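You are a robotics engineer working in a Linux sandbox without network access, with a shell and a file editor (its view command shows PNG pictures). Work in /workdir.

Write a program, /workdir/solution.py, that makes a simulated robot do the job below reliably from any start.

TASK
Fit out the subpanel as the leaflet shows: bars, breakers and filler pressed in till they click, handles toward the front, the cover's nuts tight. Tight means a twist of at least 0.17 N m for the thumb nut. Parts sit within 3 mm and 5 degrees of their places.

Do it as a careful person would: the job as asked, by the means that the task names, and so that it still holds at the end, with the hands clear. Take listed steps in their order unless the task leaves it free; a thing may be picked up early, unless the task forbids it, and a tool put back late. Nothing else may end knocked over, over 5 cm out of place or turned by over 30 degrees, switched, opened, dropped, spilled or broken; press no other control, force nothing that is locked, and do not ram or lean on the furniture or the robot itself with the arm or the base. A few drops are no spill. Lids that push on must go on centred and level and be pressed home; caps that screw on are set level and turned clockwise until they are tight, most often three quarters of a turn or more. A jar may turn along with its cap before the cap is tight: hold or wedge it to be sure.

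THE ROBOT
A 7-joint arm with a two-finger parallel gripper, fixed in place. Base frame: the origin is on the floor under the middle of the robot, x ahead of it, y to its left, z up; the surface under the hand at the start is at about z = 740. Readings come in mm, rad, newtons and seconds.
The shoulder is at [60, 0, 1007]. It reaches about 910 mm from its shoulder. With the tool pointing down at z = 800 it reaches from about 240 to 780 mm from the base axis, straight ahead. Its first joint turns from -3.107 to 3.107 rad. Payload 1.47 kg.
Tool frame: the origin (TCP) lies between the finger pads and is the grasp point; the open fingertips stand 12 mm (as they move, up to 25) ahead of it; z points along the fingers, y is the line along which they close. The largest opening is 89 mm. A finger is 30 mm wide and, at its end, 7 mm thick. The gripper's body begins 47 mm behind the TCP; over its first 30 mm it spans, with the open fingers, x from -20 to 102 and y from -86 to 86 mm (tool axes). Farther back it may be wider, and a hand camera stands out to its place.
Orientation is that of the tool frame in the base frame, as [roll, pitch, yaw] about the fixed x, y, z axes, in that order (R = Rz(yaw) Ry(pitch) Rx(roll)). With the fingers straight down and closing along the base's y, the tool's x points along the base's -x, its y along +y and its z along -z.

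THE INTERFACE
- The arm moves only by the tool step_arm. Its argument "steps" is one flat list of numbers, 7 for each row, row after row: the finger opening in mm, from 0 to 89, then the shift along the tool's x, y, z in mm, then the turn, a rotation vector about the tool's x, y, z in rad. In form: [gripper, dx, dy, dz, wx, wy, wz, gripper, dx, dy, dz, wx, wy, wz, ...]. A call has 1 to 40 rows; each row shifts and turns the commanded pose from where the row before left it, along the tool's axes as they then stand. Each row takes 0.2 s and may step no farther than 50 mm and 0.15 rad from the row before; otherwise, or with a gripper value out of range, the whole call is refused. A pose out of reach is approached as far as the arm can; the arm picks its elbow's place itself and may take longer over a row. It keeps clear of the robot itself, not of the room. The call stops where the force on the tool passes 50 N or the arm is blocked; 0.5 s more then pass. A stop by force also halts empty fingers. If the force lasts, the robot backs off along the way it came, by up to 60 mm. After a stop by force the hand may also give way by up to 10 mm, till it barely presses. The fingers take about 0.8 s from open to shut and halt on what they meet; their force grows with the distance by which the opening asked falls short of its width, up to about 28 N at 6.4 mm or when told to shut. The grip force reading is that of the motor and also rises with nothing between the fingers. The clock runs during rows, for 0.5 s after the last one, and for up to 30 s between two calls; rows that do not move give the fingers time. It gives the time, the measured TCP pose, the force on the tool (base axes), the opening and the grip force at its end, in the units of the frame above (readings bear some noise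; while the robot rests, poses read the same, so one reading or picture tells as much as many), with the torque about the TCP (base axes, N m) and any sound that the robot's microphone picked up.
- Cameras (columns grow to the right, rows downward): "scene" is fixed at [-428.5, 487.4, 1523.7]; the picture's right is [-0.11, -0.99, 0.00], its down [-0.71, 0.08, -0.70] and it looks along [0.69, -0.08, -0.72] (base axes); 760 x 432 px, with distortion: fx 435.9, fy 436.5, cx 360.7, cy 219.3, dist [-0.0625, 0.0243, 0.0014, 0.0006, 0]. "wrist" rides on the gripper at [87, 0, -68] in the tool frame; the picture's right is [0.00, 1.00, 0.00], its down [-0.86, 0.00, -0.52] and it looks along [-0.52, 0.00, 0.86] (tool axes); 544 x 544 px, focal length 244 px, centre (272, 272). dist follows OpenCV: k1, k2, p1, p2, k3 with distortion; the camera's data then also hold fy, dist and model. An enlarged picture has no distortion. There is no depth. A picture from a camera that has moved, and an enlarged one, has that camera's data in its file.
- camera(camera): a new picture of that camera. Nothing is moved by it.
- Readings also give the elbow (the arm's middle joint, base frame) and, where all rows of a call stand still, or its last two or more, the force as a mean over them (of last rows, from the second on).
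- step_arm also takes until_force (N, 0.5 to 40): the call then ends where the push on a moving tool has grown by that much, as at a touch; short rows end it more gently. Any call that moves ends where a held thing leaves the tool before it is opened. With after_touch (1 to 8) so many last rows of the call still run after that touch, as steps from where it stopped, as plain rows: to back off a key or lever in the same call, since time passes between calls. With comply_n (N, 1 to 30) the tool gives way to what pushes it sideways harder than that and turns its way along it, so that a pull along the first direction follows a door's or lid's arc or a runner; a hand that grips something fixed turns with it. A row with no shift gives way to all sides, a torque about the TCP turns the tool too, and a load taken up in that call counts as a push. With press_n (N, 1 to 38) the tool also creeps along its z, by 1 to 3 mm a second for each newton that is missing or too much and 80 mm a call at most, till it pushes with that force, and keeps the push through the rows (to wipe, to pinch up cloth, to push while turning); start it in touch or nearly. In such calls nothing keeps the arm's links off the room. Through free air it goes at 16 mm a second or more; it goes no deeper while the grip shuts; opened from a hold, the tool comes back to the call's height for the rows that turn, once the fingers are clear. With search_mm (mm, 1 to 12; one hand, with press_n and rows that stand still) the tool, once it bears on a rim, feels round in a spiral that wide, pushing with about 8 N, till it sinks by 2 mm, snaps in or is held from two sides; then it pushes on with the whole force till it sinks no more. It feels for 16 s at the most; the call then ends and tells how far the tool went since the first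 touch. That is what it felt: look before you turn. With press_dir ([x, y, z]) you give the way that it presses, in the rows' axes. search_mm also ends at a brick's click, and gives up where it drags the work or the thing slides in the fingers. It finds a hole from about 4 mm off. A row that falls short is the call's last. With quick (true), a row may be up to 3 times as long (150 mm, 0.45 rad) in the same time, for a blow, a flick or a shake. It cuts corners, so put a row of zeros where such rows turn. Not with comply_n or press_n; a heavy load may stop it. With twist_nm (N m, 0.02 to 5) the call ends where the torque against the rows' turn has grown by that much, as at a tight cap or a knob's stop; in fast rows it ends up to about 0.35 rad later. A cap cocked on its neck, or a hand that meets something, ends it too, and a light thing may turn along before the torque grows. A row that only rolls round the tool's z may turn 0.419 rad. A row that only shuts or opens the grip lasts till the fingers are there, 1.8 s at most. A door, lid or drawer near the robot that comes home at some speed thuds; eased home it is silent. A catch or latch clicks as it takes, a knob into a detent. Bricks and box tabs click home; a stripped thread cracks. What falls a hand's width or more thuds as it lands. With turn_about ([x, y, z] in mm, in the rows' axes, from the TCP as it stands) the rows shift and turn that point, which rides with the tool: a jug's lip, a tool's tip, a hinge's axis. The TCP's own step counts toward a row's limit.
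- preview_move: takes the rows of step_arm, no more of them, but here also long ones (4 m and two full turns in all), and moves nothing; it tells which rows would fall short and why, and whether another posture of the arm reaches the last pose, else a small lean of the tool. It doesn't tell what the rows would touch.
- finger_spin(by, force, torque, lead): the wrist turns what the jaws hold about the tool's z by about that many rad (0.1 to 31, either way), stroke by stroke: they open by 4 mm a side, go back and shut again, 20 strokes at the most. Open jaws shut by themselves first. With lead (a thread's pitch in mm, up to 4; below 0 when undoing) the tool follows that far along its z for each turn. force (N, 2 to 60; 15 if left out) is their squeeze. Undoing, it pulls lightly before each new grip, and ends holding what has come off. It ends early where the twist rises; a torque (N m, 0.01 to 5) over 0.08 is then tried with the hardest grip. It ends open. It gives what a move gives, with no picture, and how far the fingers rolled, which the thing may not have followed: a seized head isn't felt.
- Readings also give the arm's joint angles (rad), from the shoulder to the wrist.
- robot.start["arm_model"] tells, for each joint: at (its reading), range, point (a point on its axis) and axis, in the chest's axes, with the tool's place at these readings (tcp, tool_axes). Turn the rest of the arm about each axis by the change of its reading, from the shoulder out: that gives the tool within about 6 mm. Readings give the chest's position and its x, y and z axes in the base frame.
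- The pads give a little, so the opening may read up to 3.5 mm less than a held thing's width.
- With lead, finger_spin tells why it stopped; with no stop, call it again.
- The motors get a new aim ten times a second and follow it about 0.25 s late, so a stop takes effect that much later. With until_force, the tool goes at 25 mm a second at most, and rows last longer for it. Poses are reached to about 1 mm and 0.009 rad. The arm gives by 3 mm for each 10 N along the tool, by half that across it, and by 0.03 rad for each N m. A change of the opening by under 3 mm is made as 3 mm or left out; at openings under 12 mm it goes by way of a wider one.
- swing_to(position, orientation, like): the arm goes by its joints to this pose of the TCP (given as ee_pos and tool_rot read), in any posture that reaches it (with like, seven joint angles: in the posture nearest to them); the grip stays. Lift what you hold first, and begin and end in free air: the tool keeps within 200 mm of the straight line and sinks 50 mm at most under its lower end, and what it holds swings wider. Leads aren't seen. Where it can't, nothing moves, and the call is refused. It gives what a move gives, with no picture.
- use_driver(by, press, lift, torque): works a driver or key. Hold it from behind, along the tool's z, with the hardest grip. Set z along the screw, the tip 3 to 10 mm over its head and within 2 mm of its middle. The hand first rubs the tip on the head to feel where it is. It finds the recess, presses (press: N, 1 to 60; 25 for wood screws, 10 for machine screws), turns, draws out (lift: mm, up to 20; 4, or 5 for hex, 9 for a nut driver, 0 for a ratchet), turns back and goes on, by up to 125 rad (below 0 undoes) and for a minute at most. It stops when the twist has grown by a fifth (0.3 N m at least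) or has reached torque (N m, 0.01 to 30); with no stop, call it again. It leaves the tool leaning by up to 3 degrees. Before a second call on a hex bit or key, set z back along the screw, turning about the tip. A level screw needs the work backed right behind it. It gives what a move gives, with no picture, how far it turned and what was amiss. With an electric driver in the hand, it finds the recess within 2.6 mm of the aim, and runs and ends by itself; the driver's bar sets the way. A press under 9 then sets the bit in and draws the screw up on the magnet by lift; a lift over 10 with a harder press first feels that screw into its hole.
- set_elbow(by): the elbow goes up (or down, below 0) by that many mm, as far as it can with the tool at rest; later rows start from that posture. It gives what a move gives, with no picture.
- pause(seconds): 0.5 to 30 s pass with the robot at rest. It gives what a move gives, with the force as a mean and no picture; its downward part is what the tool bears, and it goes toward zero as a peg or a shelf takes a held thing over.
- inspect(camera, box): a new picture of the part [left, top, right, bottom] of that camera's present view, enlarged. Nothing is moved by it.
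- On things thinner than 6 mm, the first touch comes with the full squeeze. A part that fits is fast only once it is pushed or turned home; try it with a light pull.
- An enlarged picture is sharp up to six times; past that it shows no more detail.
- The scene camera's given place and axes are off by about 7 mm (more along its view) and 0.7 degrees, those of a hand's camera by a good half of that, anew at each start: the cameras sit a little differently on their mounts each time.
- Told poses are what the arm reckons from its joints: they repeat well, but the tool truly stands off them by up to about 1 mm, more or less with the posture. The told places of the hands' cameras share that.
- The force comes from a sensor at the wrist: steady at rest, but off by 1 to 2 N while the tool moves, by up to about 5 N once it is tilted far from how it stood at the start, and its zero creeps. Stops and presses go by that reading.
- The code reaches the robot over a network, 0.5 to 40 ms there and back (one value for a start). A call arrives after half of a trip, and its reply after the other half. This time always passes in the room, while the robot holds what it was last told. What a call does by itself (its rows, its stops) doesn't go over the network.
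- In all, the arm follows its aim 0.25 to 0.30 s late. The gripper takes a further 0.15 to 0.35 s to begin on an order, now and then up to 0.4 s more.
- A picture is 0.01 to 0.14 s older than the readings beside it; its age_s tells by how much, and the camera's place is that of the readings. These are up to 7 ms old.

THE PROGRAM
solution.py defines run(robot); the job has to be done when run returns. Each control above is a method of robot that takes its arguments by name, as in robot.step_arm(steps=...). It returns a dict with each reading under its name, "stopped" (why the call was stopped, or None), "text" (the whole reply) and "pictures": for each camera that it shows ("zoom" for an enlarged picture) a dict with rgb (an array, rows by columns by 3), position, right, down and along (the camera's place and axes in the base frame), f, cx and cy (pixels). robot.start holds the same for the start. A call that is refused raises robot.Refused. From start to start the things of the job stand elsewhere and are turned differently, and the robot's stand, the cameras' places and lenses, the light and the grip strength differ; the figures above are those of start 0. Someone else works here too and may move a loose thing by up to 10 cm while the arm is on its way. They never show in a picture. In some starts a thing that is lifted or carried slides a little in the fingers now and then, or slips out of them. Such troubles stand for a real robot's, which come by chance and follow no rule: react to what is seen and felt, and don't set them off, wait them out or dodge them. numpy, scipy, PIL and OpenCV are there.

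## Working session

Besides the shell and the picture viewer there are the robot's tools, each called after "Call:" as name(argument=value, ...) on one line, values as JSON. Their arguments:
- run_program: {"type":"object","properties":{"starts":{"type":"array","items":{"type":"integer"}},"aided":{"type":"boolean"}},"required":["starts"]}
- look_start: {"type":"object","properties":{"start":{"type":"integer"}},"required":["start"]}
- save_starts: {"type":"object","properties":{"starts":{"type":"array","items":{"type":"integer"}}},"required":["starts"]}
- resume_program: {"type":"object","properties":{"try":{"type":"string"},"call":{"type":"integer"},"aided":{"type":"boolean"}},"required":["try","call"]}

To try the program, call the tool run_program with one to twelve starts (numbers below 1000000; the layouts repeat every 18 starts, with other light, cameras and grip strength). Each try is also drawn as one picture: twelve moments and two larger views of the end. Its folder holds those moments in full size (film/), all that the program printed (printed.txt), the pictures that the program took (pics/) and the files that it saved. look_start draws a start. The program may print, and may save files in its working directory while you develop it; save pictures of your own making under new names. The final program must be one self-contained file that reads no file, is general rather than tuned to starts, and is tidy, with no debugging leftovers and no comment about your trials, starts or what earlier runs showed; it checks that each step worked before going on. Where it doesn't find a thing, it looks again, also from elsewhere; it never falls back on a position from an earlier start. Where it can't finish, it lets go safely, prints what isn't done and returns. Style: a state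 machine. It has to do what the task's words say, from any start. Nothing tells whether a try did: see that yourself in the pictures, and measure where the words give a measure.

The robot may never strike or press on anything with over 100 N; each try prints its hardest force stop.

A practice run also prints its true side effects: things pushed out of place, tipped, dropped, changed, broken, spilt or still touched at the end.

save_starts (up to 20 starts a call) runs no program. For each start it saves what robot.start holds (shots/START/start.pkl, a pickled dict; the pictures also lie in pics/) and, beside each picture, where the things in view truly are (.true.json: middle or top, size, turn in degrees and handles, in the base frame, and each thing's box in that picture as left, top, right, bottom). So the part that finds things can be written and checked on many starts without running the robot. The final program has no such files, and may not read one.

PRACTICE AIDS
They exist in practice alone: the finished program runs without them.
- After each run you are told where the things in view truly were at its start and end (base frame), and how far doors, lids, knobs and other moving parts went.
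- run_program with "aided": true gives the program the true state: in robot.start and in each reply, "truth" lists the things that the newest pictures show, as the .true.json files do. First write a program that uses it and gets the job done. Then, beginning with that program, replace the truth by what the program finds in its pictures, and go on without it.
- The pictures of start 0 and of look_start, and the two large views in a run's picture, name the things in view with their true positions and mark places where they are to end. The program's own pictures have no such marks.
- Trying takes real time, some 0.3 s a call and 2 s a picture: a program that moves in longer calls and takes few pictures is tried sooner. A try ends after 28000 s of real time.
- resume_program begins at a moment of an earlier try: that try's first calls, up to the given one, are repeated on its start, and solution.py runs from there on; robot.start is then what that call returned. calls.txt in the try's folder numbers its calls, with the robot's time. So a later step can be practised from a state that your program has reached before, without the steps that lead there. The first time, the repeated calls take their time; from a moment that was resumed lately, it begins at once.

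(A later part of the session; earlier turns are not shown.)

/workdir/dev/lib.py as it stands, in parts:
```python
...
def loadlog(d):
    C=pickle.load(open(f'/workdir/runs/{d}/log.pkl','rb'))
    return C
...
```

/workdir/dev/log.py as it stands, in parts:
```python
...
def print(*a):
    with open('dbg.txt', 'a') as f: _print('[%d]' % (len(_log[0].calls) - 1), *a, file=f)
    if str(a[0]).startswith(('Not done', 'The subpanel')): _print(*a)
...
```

View /workdir/runs/025_start27/film.png

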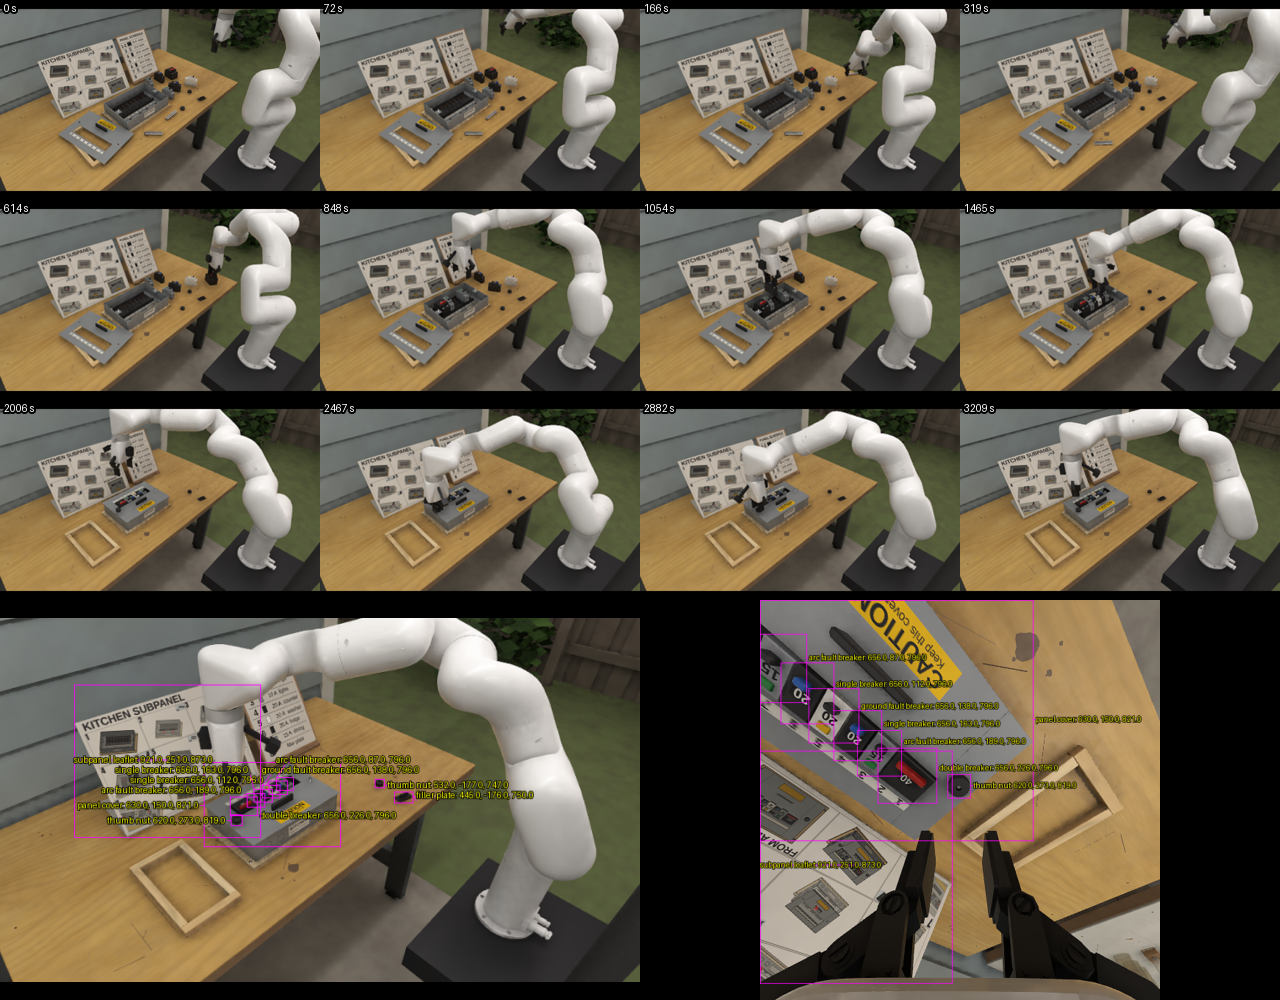

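```bash
cd /workdir; cat /tmp/txt.py; cat dev/log.py; python - <<'E'
import sys; sys.path.insert(0,'dev')
import pickle
from lib import *
L=loadlog('025_start27')
print(type(L), len(L))
E
```

```text
import sys; sys.path.insert(0,'/workdir/dev')
from lib import *
C=loadlog(sys.argv[1])
for i in map(int,sys.argv[2:]):
    n,kw,rep=C[i]; print(i,n,{k:v for k,v in kw.items() if k!='steps'} if isinstance(kw,dict) else kw); print(rep if isinstance(rep,str) else rep['text']); print()


# ---- dev logger
import pickle, time, traceback
class Logged:
    def __init__(s, robot):
        s.r = robot; s.Refused = robot.Refused; s.start = robot.start; s.calls = [('start', {}, s.pack(robot.start))]
    def pack(s, rep):
        rep = dict(rep)
        rep['pictures'] = {k: dict(p, rgb=cv2.imencode('.png', np.ascontiguousarray(p['rgb'][..., :3]))[1]) for k, p in rep.get('pictures', {}).items()}
        return rep
    def __getattr__(s, name):
        def f(**kw):
            try:
                rep = getattr(s.r, name)(**kw)
            except s.Refused as e:
                s.calls.append((name, kw, str(e))); raise
            s.calls.append((name, kw, s.pack(rep)))
            return rep
        return f
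_run = run
_print = print
_log = []
def print(*a):
    with open('dbg.txt', 'a') as f: _print('[%d]' % (len(_log[0].calls) - 1), *a, file=f)
    if str(a[0]).startswith(('Not done', 'The subpanel')): _print(*a)
def xyt(T): return np.r_[T[:3,3],heading(T[:3,0])/DEG]
def run(robot):
    np.set_printoptions(suppress=True, precision=2, linewidth=170)
    r = Logged(robot); _log[:] = [r]; t = time.process_time()
    try:
        _run(r)
    except Exception:
        _print(traceback.format_exc())
    finally:
        pickle.dump(r.calls, open('log.pkl', 'wb'))
        _print('cpu', round(time.process_time() - t), 'calls', len(r.calls), 'pics', sum(1 for c in r.calls if isinstance(c[2], dict) and c[2]['pictures']))
_plan = Planner.plan
def _logged_plan(self, thing, task):
    r = self.room; t = time.process_time()
    name = lambda s: [k for k, v in SHAPES.items() if v is s][0]
    state = dict(panel=self.panel, clearings=self.clearings, floor=r.floor, fixed=[(name(s), T) for s, T in r.fixed[1:]], boards=[(s.high[0] - 10, T) for s, T in r.boards],
                 stand=[T for s, T in r.stand], loose=[(x.kind, x.pose.copy()) for x in r.loose], thing=r.loose.index(thing), task=TASKS.index(task))
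    pickle.dump(state, open('plan%d.pkl' % (len(_log[0].calls) - 1), 'wb'))
    return _plan(self, thing, task)
Planner.plan = _logged_plan
def _dump(name, x): pickle.dump(x, open('%s%d.pkl' % (name, len(_log[0].calls) - 1), 'wb'))
<class 'list'> 1184
```

```bash
cd /workdir; cat dev/calls.py; python dev/calls.py 025_start27 136 215 | cut -c1-240
```

```text
exec(open('/workdir/dev/lib.py').read())
C=loadlog(sys.argv[1]); a,b=int(sys.argv[2]),int(sys.argv[3])
for i in range(a,min(b+1,len(C))):
    n,kw,r=C[i]
    k={x:(np.round(y,2).tolist() if x!='steps' else (len(y)//7,y[0],np.round(np.reshape(y,(-1,7))[:,1:].sum(0),2).tolist())) for x,y in kw.items() if x not in('camera','orientation','press_dir')}
    if n in('pause',): continue
    print(i,n,k,'->',r if isinstance(r,str) else [r.get(x) for x in ('ee_pos','wrist_force','finger_gap')+(('joint angles',) if len(sys.argv)>4 else ())]+[(r['stopped'] or '')[:90]]+[l[:160] for l in r['text'].split('\n') if l.split(':')[0] not in ('time_s','ee_pos','tool_rot','wrist_force','moment','finger_gap','finger_force','joint angles','elbow','chest position','chest axes',"joints allow a turn about the tool's z of") and not l.startswith(('stopped','mean')) and 'ee_pos' in r])
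136 step_arm {'steps': (1, 0.0, [-0.35, -0.06, -0.0, 0.0, 0.0, 0.0])} -> [[619.6, 274.0, 859.7], [-0.1, -0.2, 0.1], 24.8, '', 'stops so far: 1, the hardest at 50 N']
137 step_arm {'steps': (11, 0.0, [0.45, -0.31, 21.04, -0.0, -0.0, -0.0]), 'until_force': 4.0} -> [[620.0, 273.7, 848.3], [-0.1, -0.4, 0.8], 24.8, 'stopped in row 8: the force on the tool changed by as much as was asked; the commanded pos', 
138 step_arm {'steps': (6, 0.0, [0.0, 0.0, 0.0, 0.0, 0.0, -2.14])} -> [[619.0, 274.0, 848.4], [-2.8, -1.5, 0.6], 24.8, '', 'stops so far: 1, the hardest at 50 N']
139 step_arm {'steps': (30, 0.0, [0.0, 0.0, 0.7, 0.0, 0.0, 4.4]), 'twist_nm': 0.1} -> [[619.7, 272.6, 847.6], [1.7, -2.3, -2.2], 24.8, '', 'stops so far: 1, the hardest at 50 N']
140 step_arm {'steps': (1, 31.0, [0.0, 0.0, 0.0, 0.0, 0.0, 0.0])} -> [[619.3, 274.6, 848.5], [-0.2, -0.1, 0.3], 30.8, '', 'stops so far: 1, the hardest at 50 N']
141 step_arm {'steps': (11, 31.0, [0.0, 0.0, 0.0, 0.0, 0.0, -4.22])} -> [[619.5, 274.6, 848.7], [0.0, -0.1, 0.1], 30.8, '', 'stops so far: 1, the hardest at 50 N']
142 step_arm {'steps': (1, 31.0, [-0.36, 0.24, 1.83, 0.0, 0.0, 0.0])} -> [[619.8, 274.5, 846.6], [-0.3, -0.2, 0.2], 30.8, '', 'stops so far: 1, the hardest at 50 N']
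143 step_arm {'steps': (1, 0.0, [0.0, 0.0, 0.0, 0.0, 0.0, 0.0])} -> [[619.5, 274.1, 846.8], [-1.6, -1.7, 0.9], 24.8, '', 'stops so far: 1, the hardest at 50 N']
144 step_arm {'steps': (30, 0.0, [0.0, 0.0, 0.7, 0.0, 0.0, 4.4]), 'twist_nm': 0.1} -> [[619.6, 272.7, 846.0], [0.2, -2.7, 0.2], 24.8, '', 'stops so far: 1, the hardest at 50 N']
145 step_arm {'steps': (1, 31.0, [0.0, 0.0, 0.0, 0.0, 0.0, 0.0])} -> [[619.6, 274.4, 846.7], [-0.2, -0.2, 0.0], 30.8, '', 'stops so far: 1, the hardest at 50 N']
146 step_arm {'steps': (11, 31.0, [0.0, 0.0, 0.0, 0.0, 0.0, -4.39])} -> [[620.1, 274.2, 846.6], [-0.4, -0.2, 0.2], 30.8, '', 'stops so far: 1, the hardest at 50 N']
147 step_arm {'steps': (1, 0.0, [0.0, 0.0, 0.0, 0.0, 0.0, 0.0])} -> [[619.8, 273.8, 846.7], [-2.0, -1.5, 0.6], 24.5, '', 'stops so far: 1, the hardest at 50 N']
148 step_arm {'steps': (30, 0.0, [0.0, 0.0, 0.7, 0.0, 0.0, 4.4]), 'twist_nm': 0.1} -> [[619.9, 273.5, 846.0], [-0.2, -2.6, 0.1], 24.5, '', 'stops so far: 1, the hardest at 50 N']
149 step_arm {'steps': (1, 31.0, [0.0, 0.0, 0.0, 0.0, 0.0, 0.0])} -> [[619.9, 274.8, 846.6], [-0.3, -0.2, 0.3], 30.4, '', 'stops so far: 1, the hardest at 50 N']
150 step_arm {'steps': (11, 31.0, [0.0, 0.0, 0.0, 0.0, 0.0, -4.39])} -> [[619.9, 275.3, 846.7], [-0.2, 0.0, 0.2], 30.4, '', 'stops so far: 1, the hardest at 50 N']
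151 step_arm {'steps': (1, 31.0, [-0.48, -0.55, -0.18, -0.0, -0.0, 0.0])} -> [[619.8, 273.2, 846.5], [-0.4, -0.1, 0.2], 30.4, '', 'stops so far: 1, the hardest at 50 N']
152 step_arm {'steps': (1, 31.0, [0.73, 1.17, -0.38, 0.0, 0.0, 0.0])} -> [[619.9, 274.8, 847.5], [-0.3, -0.2, 0.2], 30.4, '', 'stops so far: 1, the hardest at 50 N']
153 step_arm {'steps': (1, 0.0, [0.0, 0.0, 0.0, 0.0, 0.0, 0.0])} -> [[619.1, 274.1, 847.3], [-2.8, -1.7, 0.9], 24.8, '', 'stops so far: 1, the hardest at 50 N']
154 step_arm {'steps': (30, 0.0, [0.0, 0.0, 0.7, 0.0, 0.0, 4.4]), 'twist_nm': 0.1} -> [[619.8, 273.0, 847.0], [-1.9, -4.5, 1.5], 24.8, '', 'stops so far: 1, the hardest at 50 N']
155 step_arm {'steps': (1, 31.0, [0.0, 0.0, 0.0, 0.0, 0.0, 0.0])} -> [[619.7, 273.1, 847.1], [-0.4, -0.1, 0.2], 30.8, '', 'stops so far: 1, the hardest at 50 N']
156 step_arm {'steps': (12, 31.0, [0.0, 0.0, 0.0, 0.0, 0.0, -4.42])} -> [[620.1, 275.1, 847.6], [0.1, 0.0, 0.3], 30.8, '', 'stops so far: 1, the hardest at 50 N']
157 step_arm {'steps': (1, 31.0, [-0.19, -0.52, 0.72, 0.0, -0.0, -0.0])} -> [[620.6, 274.3, 846.2], [-0.2, -0.2, 0.3], 30.8, '', 'stops so far: 1, the hardest at 50 N']
158 step_arm {'steps': (1, 31.0, [0.69, -0.17, -0.68, 0.0, 0.0, 0.0])} -> [[619.6, 275.1, 847.5], [-0.3, -0.4, -0.1], 30.8, '', 'stops so far: 1, the hardest at 50 N']
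159 step_arm {'steps': (1, 31.0, [-0.59, -0.22, 0.62, 0.0, 0.0, 0.0])} -> [[619.7, 275.0, 847.3], [-0.3, -0.2, 0.3], 30.8, '', 'stops so far: 1, the hardest at 50 N']
160 step_arm {'steps': (1, 0.0, [0.0, 0.0, 0.0, 0.0, 0.0, 0.0])} -> [[619.3, 274.2, 846.3], [-0.4, -0.9, 0.0], 24.5, '', 'stops so far: 1, the hardest at 50 N']
161 step_arm {'steps': (30, 0.0, [0.0, 0.0, 0.7, 0.0, 0.0, 4.4]), 'twist_nm': 0.1} -> [[619.7, 272.9, 845.6], [0.1, -2.9, 0.1], 24.5, '', 'stops so far: 1, the hardest at 50 N']
162 step_arm {'steps': (1, 31.0, [0.0, 0.0, 0.0, 0.0, 0.0, 0.0])} -> [[619.7, 274.4, 846.8], [-0.3, -0.2, 0.2], 30.4, '', 'stops so far: 1, the hardest at 50 N']
163 step_arm {'steps': (11, 31.0, [0.0, 0.0, 0.0, 0.0, 0.0, -4.39])} -> [[619.7, 274.0, 846.4], [-0.3, -0.3, 0.2], 30.4, '', 'stops so far: 1, the hardest at 50 N']
164 step_arm {'steps': (1, 31.0, [0.15, 0.6, -0.48, -0.0, 0.0, -0.0])} -> [[620.3, 274.7, 847.5], [-0.3, -0.3, 0.2], 30.4, '', 'stops so far: 1, the hardest at 50 N']
165 step_arm {'steps': (1, 31.0, [0.21, -0.31, 0.62, 0.0, 0.0, 0.0])} -> [[620.4, 274.7, 846.4], [-0.2, -0.3, 0.4], 30.4, '', 'stops so far: 1, the hardest at 50 N']
166 step_arm {'steps': (1, 0.0, [0.0, 0.0, 0.0, 0.0, 0.0, 0.0])} -> [[619.2, 274.4, 846.2], [-1.9, -1.9, 0.7], 24.8, '', 'stops so far: 1, the hardest at 50 N']
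167 step_arm {'steps': (30, 0.0, [0.0, 0.0, 0.7, 0.0, 0.0, 4.4]), 'twist_nm': 0.1} -> [[619.5, 272.6, 845.5], [-1.5, -4.3, 0.2], 24.8, '', 'stops so far: 1, the hardest at 50 N']
168 step_arm {'steps': (1, 31.0, [0.0, 0.0, 0.0, 0.0, 0.0, 0.0])} -> [[619.5, 272.7, 845.6], [-0.3, -0.2, 0.1], 30.8, '', 'stops so far: 1, the hardest at 50 N']
169 step_arm {'steps': (12, 31.0, [0.0, 0.0, 0.0, 0.0, 0.0, -4.4])} -> [[619.2, 275.4, 846.2], [-0.4, -0.1, 0.2], 30.8, '', 'stops so far: 1, the hardest at 50 N']
170 step_arm {'steps': (1, 31.0, [-1.09, -0.23, -0.67, 0.0, 0.0, 0.0])} -> [[620.3, 274.1, 847.4], [-0.2, 0.0, 0.3], 30.8, '', 'stops so far: 1, the hardest at 50 N']
171 step_arm {'steps': (1, 31.0, [0.57, 0.17, 0.52, 0.0, 0.0, 0.0])} -> [[619.5, 274.7, 846.4], [0.0, -0.1, 0.2], 30.8, '', 'stops so far: 1, the hardest at 50 N']
172 step_arm {'steps': (1, 0.0, [0.0, 0.0, 0.0, 0.0, 0.0, 0.0])} -> [[620.1, 273.7, 846.5], [-2.0, -1.5, 0.7], 24.8, '', 'stops so far: 1, the hardest at 50 N']
173 step_arm {'steps': (30, 0.0, [0.0, 0.0, 0.7, 0.0, 0.0, 4.4]), 'twist_nm': 0.1} -> [[619.8, 273.8, 845.8], [-0.1, -3.3, 0.2], 24.8, '', 'stops so far: 1, the hardest at 50 N']
174 step_arm {'steps': (1, 31.0, [0.0, 0.0, 0.0, 0.0, 0.0, 0.0])} -> [[619.9, 275.3, 846.8], [-0.4, -0.1, 0.2], 30.8, '', 'stops so far: 1, the hardest at 50 N']
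175 step_arm {'steps': (11, 31.0, [0.0, 0.0, 0.0, 0.0, 0.0, -4.39])} -> [[619.9, 274.2, 847.3], [-0.3, -0.2, 0.0], 30.8, '', 'stops so far: 1, the hardest at 50 N']
176 step_arm {'steps': (1, 0.0, [0.0, 0.0, 0.0, 0.0, 0.0, 0.0])} -> [[619.7, 273.8, 847.3], [-1.3, -1.1, 0.6], 24.5, '', 'stops so far: 1, the hardest at 50 N']
177 step_arm {'steps': (30, 0.0, [0.0, 0.0, 0.7, 0.0, 0.0, 4.4]), 'twist_nm': 0.1} -> [[619.9, 273.4, 846.6], [-0.5, -3.2, 0.5], 24.5, '', 'stops so far: 1, the hardest at 50 N']
178 step_arm {'steps': (1, 31.0, [0.0, 0.0, 0.0, 0.0, 0.0, 0.0])} -> [[619.9, 274.3, 846.9], [-0.1, 0.0, 0.1], 30.4, '', 'stops so far: 1, the hardest at 50 N']
179 step_arm {'steps': (12, 31.0, [0.0, 0.0, 0.0, 0.0, 0.0, -4.4])} -> [[620.2, 274.4, 847.0], [-0.2, -0.1, 0.2], 30.4, '', 'stops so far: 1, the hardest at 50 N']
180 step_arm {'steps': (1, 0.0, [0.0, 0.0, 0.0, 0.0, 0.0, 0.0])} -> [[619.4, 274.0, 847.2], [-2.3, -1.9, 1.0], 24.8, '', 'stops so far: 1, the hardest at 50 N']
181 step_arm {'steps': (30, 0.0, [0.0, 0.0, 0.7, 0.0, 0.0, 4.4]), 'twist_nm': 0.1} -> [[620.7, 273.5, 846.8], [0.4, -1.0, 0.4], 24.8, 'stopped in row 18: the torque grew by the amount asked; the commanded pose is now the meas', 'stops so fa
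182 step_arm {'steps': (31, 0.0, [0.0, 0.0, 0.0, 0.0, 0.0, 0.6]), 'twist_nm': 0.31} -> [[620.6, 273.0, 846.8], [-0.7, -0.6, 0.3], 23.9, '', 'stops so far: 1, the hardest at 50 N']
183 step_arm {'steps': (1, 31.0, [0.0, 0.0, 0.0, 0.0, 0.0, 0.0])} -> [[620.6, 273.0, 846.8], [-0.2, -0.2, 0.1], 31.1, '', 'stops so far: 1, the hardest at 50 N']
184 step_arm {'steps': (9, 31.0, [0.0, 0.0, 0.0, 0.0, 0.0, -3.26])} -> [[620.6, 273.5, 846.9], [-0.3, -0.3, 0.2], 31.1, '', 'stops so far: 1, the hardest at 50 N']
185 step_arm {'steps': (1, 31.0, [1.12, 0.58, 0.03, -0.0, -0.0, 0.0])} -> [[619.8, 274.3, 846.8], [-0.2, -0.3, 0.0], 31.1, '', 'stops so far: 1, the hardest at 50 N']
186 step_arm {'steps': (1, 0.0, [0.0, 0.0, 0.0, 0.0, 0.0, 0.0])} -> [[619.6, 273.8, 846.9], [-1.6, -1.3, 0.0], 24.8, '', 'stops so far: 1, the hardest at 50 N']
187 step_arm {'steps': (30, 0.0, [0.0, 0.0, 0.7, 0.0, 0.0, 4.4]), 'twist_nm': 0.1} -> [[620.5, 273.2, 846.9], [2.0, -0.5, 0.5], 23.9, 'stopped in row 2: the torque grew by the amount asked; the commanded pose is now the measu', 'stops so fa
188 step_arm {'steps': (31, 0.0, [0.0, 0.0, 0.0, 0.0, 0.0, 0.6]), 'twist_nm': 0.31} -> [[620.1, 273.3, 846.9], [1.5, -0.3, 0.2], 24.5, 'stopped in row 9: the torque grew by the amount asked; the commanded pose is now the measu', 'stops so f
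189 step_arm {'steps': (1, 31.0, [0.0, 0.0, 0.0, 0.0, 0.0, 0.0])} -> [[620.1, 273.3, 847.0], [-0.4, -0.2, 0.1], 31.1, '', 'stops so far: 1, the hardest at 50 N']
190 step_arm {'steps': (2, 31.0, [0.0, 0.0, 0.0, 0.0, 0.0, -0.41])} -> [[619.8, 273.5, 847.1], [-0.4, -0.2, 0.0], 31.1, '', 'stops so far: 1, the hardest at 50 N']
191 step_arm {'steps': (1, 31.0, [0.17, 1.07, 0.23, 0.0, 0.0, 0.0])} -> [[619.9, 274.8, 847.3], [-0.3, -0.1, 0.1], 31.1, '', 'stops so far: 1, the hardest at 50 N']
192 step_arm {'steps': (1, 0.0, [0.0, 0.0, 0.0, 0.0, 0.0, 0.0])} -> [[619.7, 273.6, 846.5], [-1.6, -2.4, 0.1], 24.8, '', 'stops so far: 1, the hardest at 50 N']
193 step_arm {'steps': (30, 0.0, [0.0, 0.0, 0.7, 0.0, 0.0, 4.4]), 'twist_nm': 0.1} -> [[620.0, 273.6, 846.5], [-0.9, -1.0, 0.3], 24.8, 'stopped in row 2: the torque grew by the amount asked; the commanded pose is now the measu', 'stops so f
194 step_arm {'steps': (31, 0.0, [0.0, 0.0, 0.0, 0.0, 0.0, 0.6]), 'twist_nm': 0.31} -> [[620.1, 273.6, 846.5], [0.2, 0.1, 0.3], 24.8, 'stopped in row 3: the torque grew by the amount asked; the commanded pose is now the measu', 'stops so fa
195 step_arm {'steps': (1, 31.0, [0.0, 0.0, 0.0, 0.0, 0.0, 0.0])} -> [[620.1, 273.6, 846.6], [-0.2, -0.2, 0.4], 30.4, '', 'stops so far: 1, the hardest at 50 N']
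196 step_arm {'steps': (1, 31.0, [0.0, 0.0, 0.0, 0.0, 0.0, -0.05])} -> [[620.0, 273.8, 846.7], [-0.4, -0.1, 0.2], 30.4, '', 'stops so far: 1, the hardest at 50 N']
197 step_arm {'steps': (1, 31.0, [0.27, 0.73, -0.18, -0.01, -0.0, -0.0])} -> [[619.5, 274.4, 846.6], [-0.2, -0.3, 0.3], 30.4, '', 'stops so far: 1, the hardest at 50 N']
198 step_arm {'steps': (1, 0.0, [0.0, 0.0, 0.0, 0.0, 0.0, 0.0])} -> [[619.0, 273.9, 846.5], [-2.8, -2.6, 0.8], 24.5, '', 'stops so far: 1, the hardest at 50 N']
199 step_arm {'steps': (30, 0.0, [0.0, 0.0, 0.7, 0.0, 0.0, 4.4]), 'twist_nm': 0.1} -> [[619.3, 273.9, 846.3], [-0.1, -1.1, 0.2], 24.5, 'stopped in row 2: the torque grew by the amount asked; the commanded pose is now the measu', 'stops so f
200 step_arm {'steps': (31, 0.0, [0.0, 0.0, 0.0, 0.0, 0.0, 0.6]), 'twist_nm': 0.31} -> [[619.2, 273.9, 846.3], [-0.1, -0.1, 0.0], 24.5, 'stopped in row 3: the torque grew by the amount asked; the commanded pose is now the measu', 'stops so 
201 step_arm {'steps': (1, 31.0, [0.0, 0.0, 0.0, 0.0, 0.0, 0.0])} -> [[619.2, 273.9, 846.3], [-0.2, -0.3, 0.1], 30.4, '', 'stops so far: 1, the hardest at 50 N']
202 step_arm {'steps': (1, 31.0, [0.0, 0.0, 0.0, 0.0, 0.0, -0.02])} -> [[619.2, 273.9, 846.3], [-0.1, -0.2, 0.0], 30.4, '', 'stops so far: 1, the hardest at 50 N']
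203 step_arm {'steps': (1, 31.0, [-0.54, 0.84, -0.58, -0.0, 0.0, -0.0])} -> [[619.9, 274.8, 847.5], [-0.3, -0.2, 0.1], 30.4, '', 'stops so far: 1, the hardest at 50 N']
204 step_arm {'steps': (1, 0.0, [0.0, 0.0, 0.0, 0.0, 0.0, 0.0])} -> [[619.8, 273.8, 847.2], [-2.4, -2.7, 1.3], 23.9, '', 'stops so far: 1, the hardest at 50 N']
205 step_arm {'steps': (30, 0.0, [0.0, 0.0, 0.7, 0.0, 0.0, 4.4]), 'twist_nm': 0.1} -> [[620.6, 273.7, 847.1], [0.0, -0.4, 0.3], 23.9, 'stopped in row 2: the torque grew by the amount asked; the commanded pose is now the measu', 'stops so fa
206 step_arm {'steps': (31, 0.0, [0.0, 0.0, 0.0, 0.0, 0.0, 0.6]), 'twist_nm': 0.31} -> [[620.1, 273.9, 847.1], [-0.4, -0.6, 0.4], 24.5, 'stopped in row 4: the torque grew by the amount asked; the commanded pose is now the measu', 'stops so 
207 step_arm {'steps': (1, 31.0, [0.0, 0.0, 0.0, 0.0, 0.0, 0.0])} -> [[620.2, 274.0, 847.2], [-0.1, -0.1, 0.2], 31.1, '', 'stops so far: 1, the hardest at 50 N']
208 step_arm {'steps': (1, 31.0, [0.0, 0.0, 0.0, 0.0, 0.0, -0.05])} -> [[620.1, 274.2, 847.3], [-0.3, -0.1, 0.1], 31.1, '', 'stops so far: 1, the hardest at 50 N']
209 step_arm {'steps': (1, 0.0, [0.0, 0.0, 0.0, 0.0, 0.0, 0.0])} -> [[620.0, 273.9, 847.5], [-2.4, -1.8, 1.1], 24.5, '', 'stops so far: 1, the hardest at 50 N']
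210 step_arm {'steps': (30, 0.0, [0.0, 0.0, 0.7, 0.0, 0.0, 4.4]), 'twist_nm': 0.1} -> [[620.4, 273.5, 847.4], [-0.1, -0.5, 0.6], 23.9, 'stopped in row 2: the torque grew by the amount asked; the commanded pose is now the measu', 'stops so f
211 step_arm {'steps': (31, 0.0, [0.0, 0.0, 0.0, 0.0, 0.0, 0.6]), 'twist_nm': 0.31} -> [[620.0, 273.6, 847.4], [-0.1, 0.2, 0.2], 24.5, 'stopped in row 4: the torque grew by the amount asked; the commanded pose is now the measu', 'stops so f
212 step_arm {'steps': (1, 31.0, [0.0, 0.0, 0.0, 0.0, 0.0, 0.0])} -> [[620.0, 273.6, 847.3], [-0.3, -0.1, 0.0], 31.1, '', 'stops so far: 1, the hardest at 50 N']
213 step_arm {'steps': (1, 31.0, [0.0, 0.0, 0.0, 0.0, 0.0, -0.05])} -> [[620.0, 273.9, 847.6], [-0.4, -0.3, 0.2], 31.1, '', 'stops so far: 1, the hardest at 50 N']
214 step_arm {'steps': (1, 31.0, [0.24, 0.64, 0.72, -0.01, 0.01, -0.0])} -> [[619.7, 274.1, 846.6], [-0.4, -0.2, 0.1], 31.1, '', 'stops so far: 1, the hardest at 50 N']
215 step_arm {'steps': (1, 0.0, [0.0, 0.0, 0.0, 0.0, 0.0, 0.0])} -> [[619.5, 273.8, 846.7], [-2.2, -2.8, 1.9], 24.5, '', 'stops so far: 1, the hardest at 50 N']
```

```bash
cd /workdir; cat > /tmp/m.py <<'E'
import sys; sys.path.insert(0,'/workdir/dev')
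from lib import *
C=loadlog(sys.argv[1])
for i in range(int(sys.argv[2]),int(sys.argv[3])):
    n,kw,r=C[i]
    if isinstance(r,str) or 'moment' not in r: continue
    s=np.reshape(kw['steps'],(-1,7)) if 'steps' in kw else np.zeros((1,7))
    print(i,n,s[0,0],round(s[:,6].sum(),2),kw.get('twist_nm'),r['moment'],r['wrist_force'],r['joint angles'][6],r['finger_gap'],r['finger_force'],r['time_s'],(r['stopped'] or '')[:20])
E
python /tmp/m.py 025_start27 133 212; python /tmp/txt.py 025_start27 181 182 188
```

```text
133 step_arm 0.0 0.0 None [0.04, 0.01, 0.03] [-0.1, -0.2, 0.0] -0.061 24.8 27.7 1789.2 
134 step_arm 0.0 0.0 None [0.04, 0.01, 0.03] [-0.1, -0.2, -0.1] -0.063 24.8 28.2 1790.0 
135 step_arm 0.0 0.0 None [0.02, -0.02, 0.03] [-0.2, -0.1, 0.0] -0.063 24.8 27.3 1790.8 
136 step_arm 0.0 0.0 None [0.04, 0.0, 0.03] [-0.1, -0.2, 0.1] -0.063 24.8 27.7 1791.6 
137 step_arm 0.0 -0.0 None [-0.03, -0.08, 0.01] [-0.1, -0.4, 0.8] -0.061 24.8 28.3 1793.7 stopped in row 8: th
138 step_arm 0.0 -2.14 None [-0.01, 0.04, -0.19] [-2.8, -1.5, 0.6] -2.035 24.8 27.6 1795.5 
139 step_arm 0.0 4.4 0.1 [0.02, 0.0, 0.05] [1.7, -2.3, -2.2] 2.025 24.8 27.6 1802.0 
140 step_arm 31.0 0.0 None [0.02, -0.01, 0.02] [-0.2, -0.1, 0.3] 2.025 30.8 0.0 1803.2 
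141 step_arm 31.0 -4.22 None [0.02, 0.02, 0.02] [0.0, -0.1, 0.1] -1.873 30.8 0.0 1806.0 
142 step_arm 31.0 0.0 None [0.05, -0.02, 0.03] [-0.3, -0.2, 0.2] -1.874 30.8 0.1 1806.7 
143 step_arm 0.0 0.0 None [-0.01, 0.03, 0.04] [-1.6, -1.7, 0.9] -1.874 24.8 27.7 1808.1 
144 step_arm 0.0 4.4 0.1 [-0.01, -0.07, 0.04] [0.2, -2.7, 0.2] 2.19 24.8 28.4 1814.7 
145 step_arm 31.0 0.0 None [0.03, -0.02, 0.02] [-0.2, -0.2, 0.0] 2.194 30.8 0.1 1816.0 
146 step_arm 31.0 -4.39 None [0.05, -0.04, 0.03] [-0.4, -0.2, 0.2] -1.88 30.8 0.1 1819.0 
147 step_arm 0.0 0.0 None [-0.02, -0.01, 0.01] [-2.0, -1.5, 0.6] -1.88 24.5 28.0 1820.1 
148 step_arm 0.0 4.4 0.1 [-0.05, -0.09, 0.04] [-0.2, -2.6, 0.1] 2.192 24.5 28.0 1826.7 
149 step_arm 31.0 0.0 None [0.05, -0.02, 0.02] [-0.3, -0.2, 0.3] 2.189 30.4 0.1 1828.4 
150 step_arm 31.0 -4.39 None [0.01, -0.02, 0.03] [-0.2, 0.0, 0.2] -1.876 30.4 0.0 1831.2 
151 step_arm 31.0 0.0 None [0.01, -0.05, 0.03] [-0.4, -0.1, 0.2] -1.874 30.4 0.1 1831.9 
152 step_arm 31.0 0.0 None [0.04, -0.03, 0.03] [-0.3, -0.2, 0.2] -1.873 30.4 0.0 1832.7 
153 step_arm 0.0 0.0 None [-0.05, -0.01, 0.03] [-2.8, -1.7, 0.9] -1.873 24.8 27.6 1833.9 
154 step_arm 0.0 4.4 0.1 [-0.04, -0.02, 0.05] [-1.9, -4.5, 1.5] 2.213 24.8 28.4 1840.7 
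155 step_arm 31.0 0.0 None [0.03, -0.05, 0.03] [-0.4, -0.1, 0.2] 2.217 30.8 0.0 1842.2 
156 step_arm 31.0 -4.42 None [0.02, 0.01, 0.03] [0.1, 0.0, 0.3] -1.868 30.8 0.1 1845.3 
157 step_arm 31.0 -0.0 None [0.04, 0.0, 0.04] [-0.2, -0.2, 0.3] -1.869 30.8 0.1 1846.1 
158 step_arm 31.0 0.0 None [0.05, -0.02, 0.03] [-0.3, -0.4, -0.1] -1.868 30.8 0.0 1846.8 
159 step_arm 31.0 0.0 None [0.03, -0.02, 0.03] [-0.3, -0.2, 0.3] -1.868 30.8 0.0 1847.6 
160 step_arm 0.0 0.0 None [0.08, -0.02, 0.04] [-0.4, -0.9, 0.0] -1.868 24.5 28.4 1848.8 
161 step_arm 0.0 4.4 0.1 [-0.06, 0.06, 0.05] [0.1, -2.9, 0.1] 2.189 24.5 27.2 1855.4 
162 step_arm 31.0 0.0 None [0.03, -0.03, 0.03] [-0.3, -0.2, 0.2] 2.192 30.4 0.0 1856.6 
163 step_arm 31.0 -4.39 None [0.04, -0.03, 0.03] [-0.3, -0.3, 0.2] -1.862 30.4 0.0 1859.5 
164 step_arm 31.0 -0.0 None [0.06, -0.02, 0.04] [-0.3, -0.3, 0.2] -1.861 30.4 0.0 1860.3 
165 step_arm 31.0 0.0 None [0.05, -0.01, 0.03] [-0.2, -0.3, 0.4] -1.859 30.4 0.1 1861.1 
166 step_arm 0.0 0.0 None [-0.02, 0.06, 0.02] [-1.9, -1.9, 0.7] -1.857 24.8 27.9 1862.2 
167 step_arm 0.0 4.4 0.1 [-0.02, -0.04, 0.04] [-1.5, -4.3, 0.2] 2.203 24.8 28.3 1869.2 
168 step_arm 31.0 0.0 None [0.03, -0.03, 0.03] [-0.3, -0.2, 0.1] 2.204 30.8 0.1 1870.8 
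169 step_arm 31.0 -4.4 None [0.01, -0.03, 0.03] [-0.4, -0.1, 0.2] -1.866 30.8 0.1 1873.8 
170 step_arm 31.0 0.0 None [0.0, -0.02, 0.02] [-0.2, 0.0, 0.3] -1.864 30.8 0.1 1874.5 
171 step_arm 31.0 0.0 None [0.02, 0.01, 0.03] [0.0, -0.1, 0.2] -1.862 30.8 0.0 1875.3 
172 step_arm 0.0 0.0 None [-0.04, 0.03, 0.02] [-2.0, -1.5, 0.7] -1.864 24.8 28.3 1876.5 
173 step_arm 0.0 4.4 0.1 [0.05, 0.0, 0.05] [-0.1, -3.3, 0.2] 2.194 24.8 28.0 1883.0 
174 step_arm 31.0 0.0 None [0.01, -0.04, 0.03] [-0.4, -0.1, 0.2] 2.19 30.8 0.0 1884.2 
175 step_arm 31.0 -4.39 None [0.03, -0.03, 0.03] [-0.3, -0.2, 0.0] -1.859 30.8 0.0 1887.1 
176 step_arm 0.0 0.0 None [0.0, -0.02, 0.02] [-1.3, -1.1, 0.6] -1.857 24.5 27.9 1888.5 
177 step_arm 0.0 4.4 0.1 [0.03, 0.11, 0.04] [-0.5, -3.2, 0.5] 2.201 24.5 27.4 1895.0 
178 step_arm 31.0 0.0 None [-0.01, 0.01, 0.03] [-0.1, 0.0, 0.1] 2.203 30.4 0.0 1896.2 
179 step_arm 31.0 -4.4 None [0.03, -0.01, 0.03] [-0.2, -0.1, 0.2] -1.866 30.4 0.1 1899.2 
180 step_arm 0.0 0.0 None [-0.01, 0.02, 0.03] [-2.3, -1.9, 1.0] -1.864 24.8 27.4 1900.6 
181 step_arm 0.0 4.4 0.1 [0.04, -0.05, -0.04] [0.4, -1.0, 0.4] 0.501 24.8 28.2 1905.0 stopped in row 18: t
182 step_arm 0.0 0.6 0.31000000000000005 [0.14, -0.09, 0.21] [-0.7, -0.6, 0.3] 1.047 23.9 27.9 1915.0 
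183 step_arm 31.0 0.0 None [0.02, -0.01, 0.03] [-0.2, -0.2, 0.1] 1.056 31.1 0.1 1916.7 
184 step_arm 31.0 -3.26 None [0.04, -0.02, 0.03] [-0.3, -0.3, 0.2] -1.951 31.1 0.1 1919.1 
185 step_arm 31.0 0.0 None [0.04, -0.01, 0.02] [-0.2, -0.3, 0.0] -1.948 31.1 0.1 1919.8 
186 step_arm 0.0 0.0 None [0.08, -0.05, 0.07] [-1.6, -1.3, 0.0] -1.948 24.8 27.7 1921.0 
187 step_arm 0.0 4.4 0.1 [-0.12, 0.06, -0.13] [2.0, -0.5, 0.5] -1.927 23.9 27.9 1921.8 stopped in row 2: th
188 step_arm 0.0 0.6 0.31000000000000005 [0.05, -0.06, -0.05] [1.5, -0.3, 0.2] -1.789 24.5 27.8 1925.7 stopped in row 9: th
189 step_arm 31.0 0.0 None [0.03, -0.04, 0.02] [-0.4, -0.2, 0.1] -1.789 31.1 0.1 1927.2 
190 step_arm 31.0 -0.41 None [0.02, -0.05, 0.03] [-0.4, -0.2, 0.0] -2.175 31.1 0.1 1928.1 
191 step_arm 31.0 0.0 None [0.02, -0.03, 0.02] [-0.3, -0.1, 0.1] -2.169 31.1 0.2 1928.9 
192 step_arm 0.0 0.0 None [-0.19, 0.11, 0.0] [-1.6, -2.4, 0.1] -2.169 24.8 28.0 1930.2 
193 step_arm 0.0 4.4 0.1 [0.02, -0.06, -0.1] [-0.9, -1.0, 0.3] -2.157 24.8 27.4 1931.0 stopped in row 2: th
194 step_arm 0.0 0.6 0.31000000000000005 [0.16, -0.12, -0.02] [0.2, 0.1, 0.3] -2.147 24.8 28.0 1932.1 stopped in row 3: th
195 step_arm 31.0 0.0 None [0.04, -0.02, 0.04] [-0.2, -0.2, 0.4] -2.155 30.4 0.0 1933.2 
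196 step_arm 31.0 -0.05 None [0.02, -0.06, 0.03] [-0.4, -0.1, 0.2] -2.19 30.4 0.0 1934.0 
197 step_arm 31.0 -0.0 None [0.05, -0.02, 0.03] [-0.2, -0.3, 0.3] -2.189 30.4 0.1 1934.8 
198 step_arm 0.0 0.0 None [0.17, -0.06, 0.02] [-2.8, -2.6, 0.8] -2.19 24.5 28.0 1936.1 
199 step_arm 0.0 4.4 0.1 [0.18, -0.1, -0.13] [-0.1, -1.1, 0.2] -2.183 24.5 27.5 1936.9 stopped in row 2: th
200 step_arm 0.0 0.6 0.31000000000000005 [0.09, -0.02, -0.15] [-0.1, -0.1, 0.0] -2.169 24.5 27.7 1938.0 stopped in row 3: th
201 step_arm 31.0 0.0 None [0.05, -0.01, 0.03] [-0.2, -0.3, 0.1] -2.18 30.4 0.0 1939.1 
202 step_arm 31.0 -0.02 None [0.03, 0.0, 0.03] [-0.1, -0.2, 0.0] -2.196 30.4 0.1 1939.9 
203 step_arm 31.0 -0.0 None [0.03, -0.03, 0.03] [-0.3, -0.2, 0.1] -2.196 30.4 0.1 1940.7 
204 step_arm 0.0 0.0 None [-0.2, 0.1, -0.02] [-2.4, -2.7, 1.3] -2.196 23.9 28.1 1941.8 
205 step_arm 0.0 4.4 0.1 [-0.07, -0.04, -0.21] [0.0, -0.4, 0.3] -2.182 23.9 27.3 1942.6 stopped in row 2: th
206 step_arm 0.0 0.6 0.31000000000000005 [-0.17, 0.08, -0.01] [-0.4, -0.6, 0.4] -2.147 24.5 27.9 1944.0 stopped in row 4: th
207 step_arm 31.0 0.0 None [0.0, 0.0, 0.03] [-0.1, -0.1, 0.2] -2.147 31.1 0.0 1945.6 
208 step_arm 31.0 -0.05 None [0.01, -0.03, 0.03] [-0.3, -0.1, 0.1] -2.196 31.1 0.1 1946.4 
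209 step_arm 0.0 0.0 None [0.12, -0.09, 0.04] [-2.4, -1.8, 1.1] -2.196 24.5 27.8 1947.5 
210 step_arm 0.0 4.4 0.1 [-0.1, 0.04, -0.18] [-0.1, -0.5, 0.6] -2.189 23.9 28.1 1948.3 stopped in row 2: th
211 step_arm 0.0 0.6 0.31000000000000005 [0.19, -0.17, 0.04] [-0.1, 0.2, 0.2] -2.149 24.5 27.9 1950.0 stopped in row 4: th
181 step_arm {'twist_nm': 0.1}
time_s: 1905.0
ee_pos: [620.7, 273.5, 846.8]
tool_rot: [-3.138, 0.002, -0.06]
wrist_force: [0.4, -1.0, 0.4]
moment: [0.04, -0.05, -0.04]
finger_gap: 24.8
finger_force: 28.2
joint angles: [0.471, 0.639, -0.024, 1.496, 0.021, 1.005, 0.501]
elbow: [253.9, 97.0, 1211.0]
joints allow a turn about the tool's z of: [2.793, -4.014]
chest position: [-0.0, -0.2, 1006.9]
chest axes: [[1.0, 0.0, 0.0], [0.0, 1.0, 0.0], [0.0, 0.0, 1.0]]
stops so far: 1, the hardest at 50 N
stopped in row 18: the torque grew by the amount asked; the commanded pose is now the measured one

182 step_arm {'twist_nm': 0.31000000000000005}
time_s: 1915.0
ee_pos: [620.6, 273.0, 846.8]
tool_rot: [-3.138, 0.0, -0.651]
wrist_force: [-0.7, -0.6, 0.3]
moment: [0.14, -0.09, 0.21]
finger_gap: 23.9
finger_force: 27.9
joint angles: [0.553, 0.641, -0.131, 1.501, 0.094, 1.005, 1.047]
elbow: [248.2, 107.9, 1211.0]
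joints allow a turn about the tool's z of: [2.269, -4.538]
chest position: [-0.0, -0.2, 1006.9]
chest axes: [[1.0, 0.0, 0.0], [0.0, 1.0, 0.0], [0.0, 0.0, 1.0]]
stops so far: 1, the hardest at 50 N

188 step_arm {'twist_nm': 0.31000000000000005}
time_s: 1925.7
ee_pos: [620.1, 273.3, 846.9]
tool_rot: [3.138, 0.002, 2.428]
wrist_force: [1.5, -0.3, 0.2]
moment: [0.05, -0.06, -0.05]
finger_gap: 24.5
finger_force: 27.8
joint angles: [0.119, 0.682, 0.443, 1.494, -0.319, 1.033, -1.789]
elbow: [277.0, 48.9, 1204.1]
joints allow a turn about the tool's z of: [5.411, -1.396]
chest position: [-0.0, -0.2, 1006.9]
chest axes: [[1.0, 0.0, 0.0], [0.0, 1.0, 0.0], [0.0, 0.0, 1.0]]
stops so far: 1, the hardest at 50 N
stopped in row 9: the torque grew by the amount asked; the commanded pose is now the measured one
```

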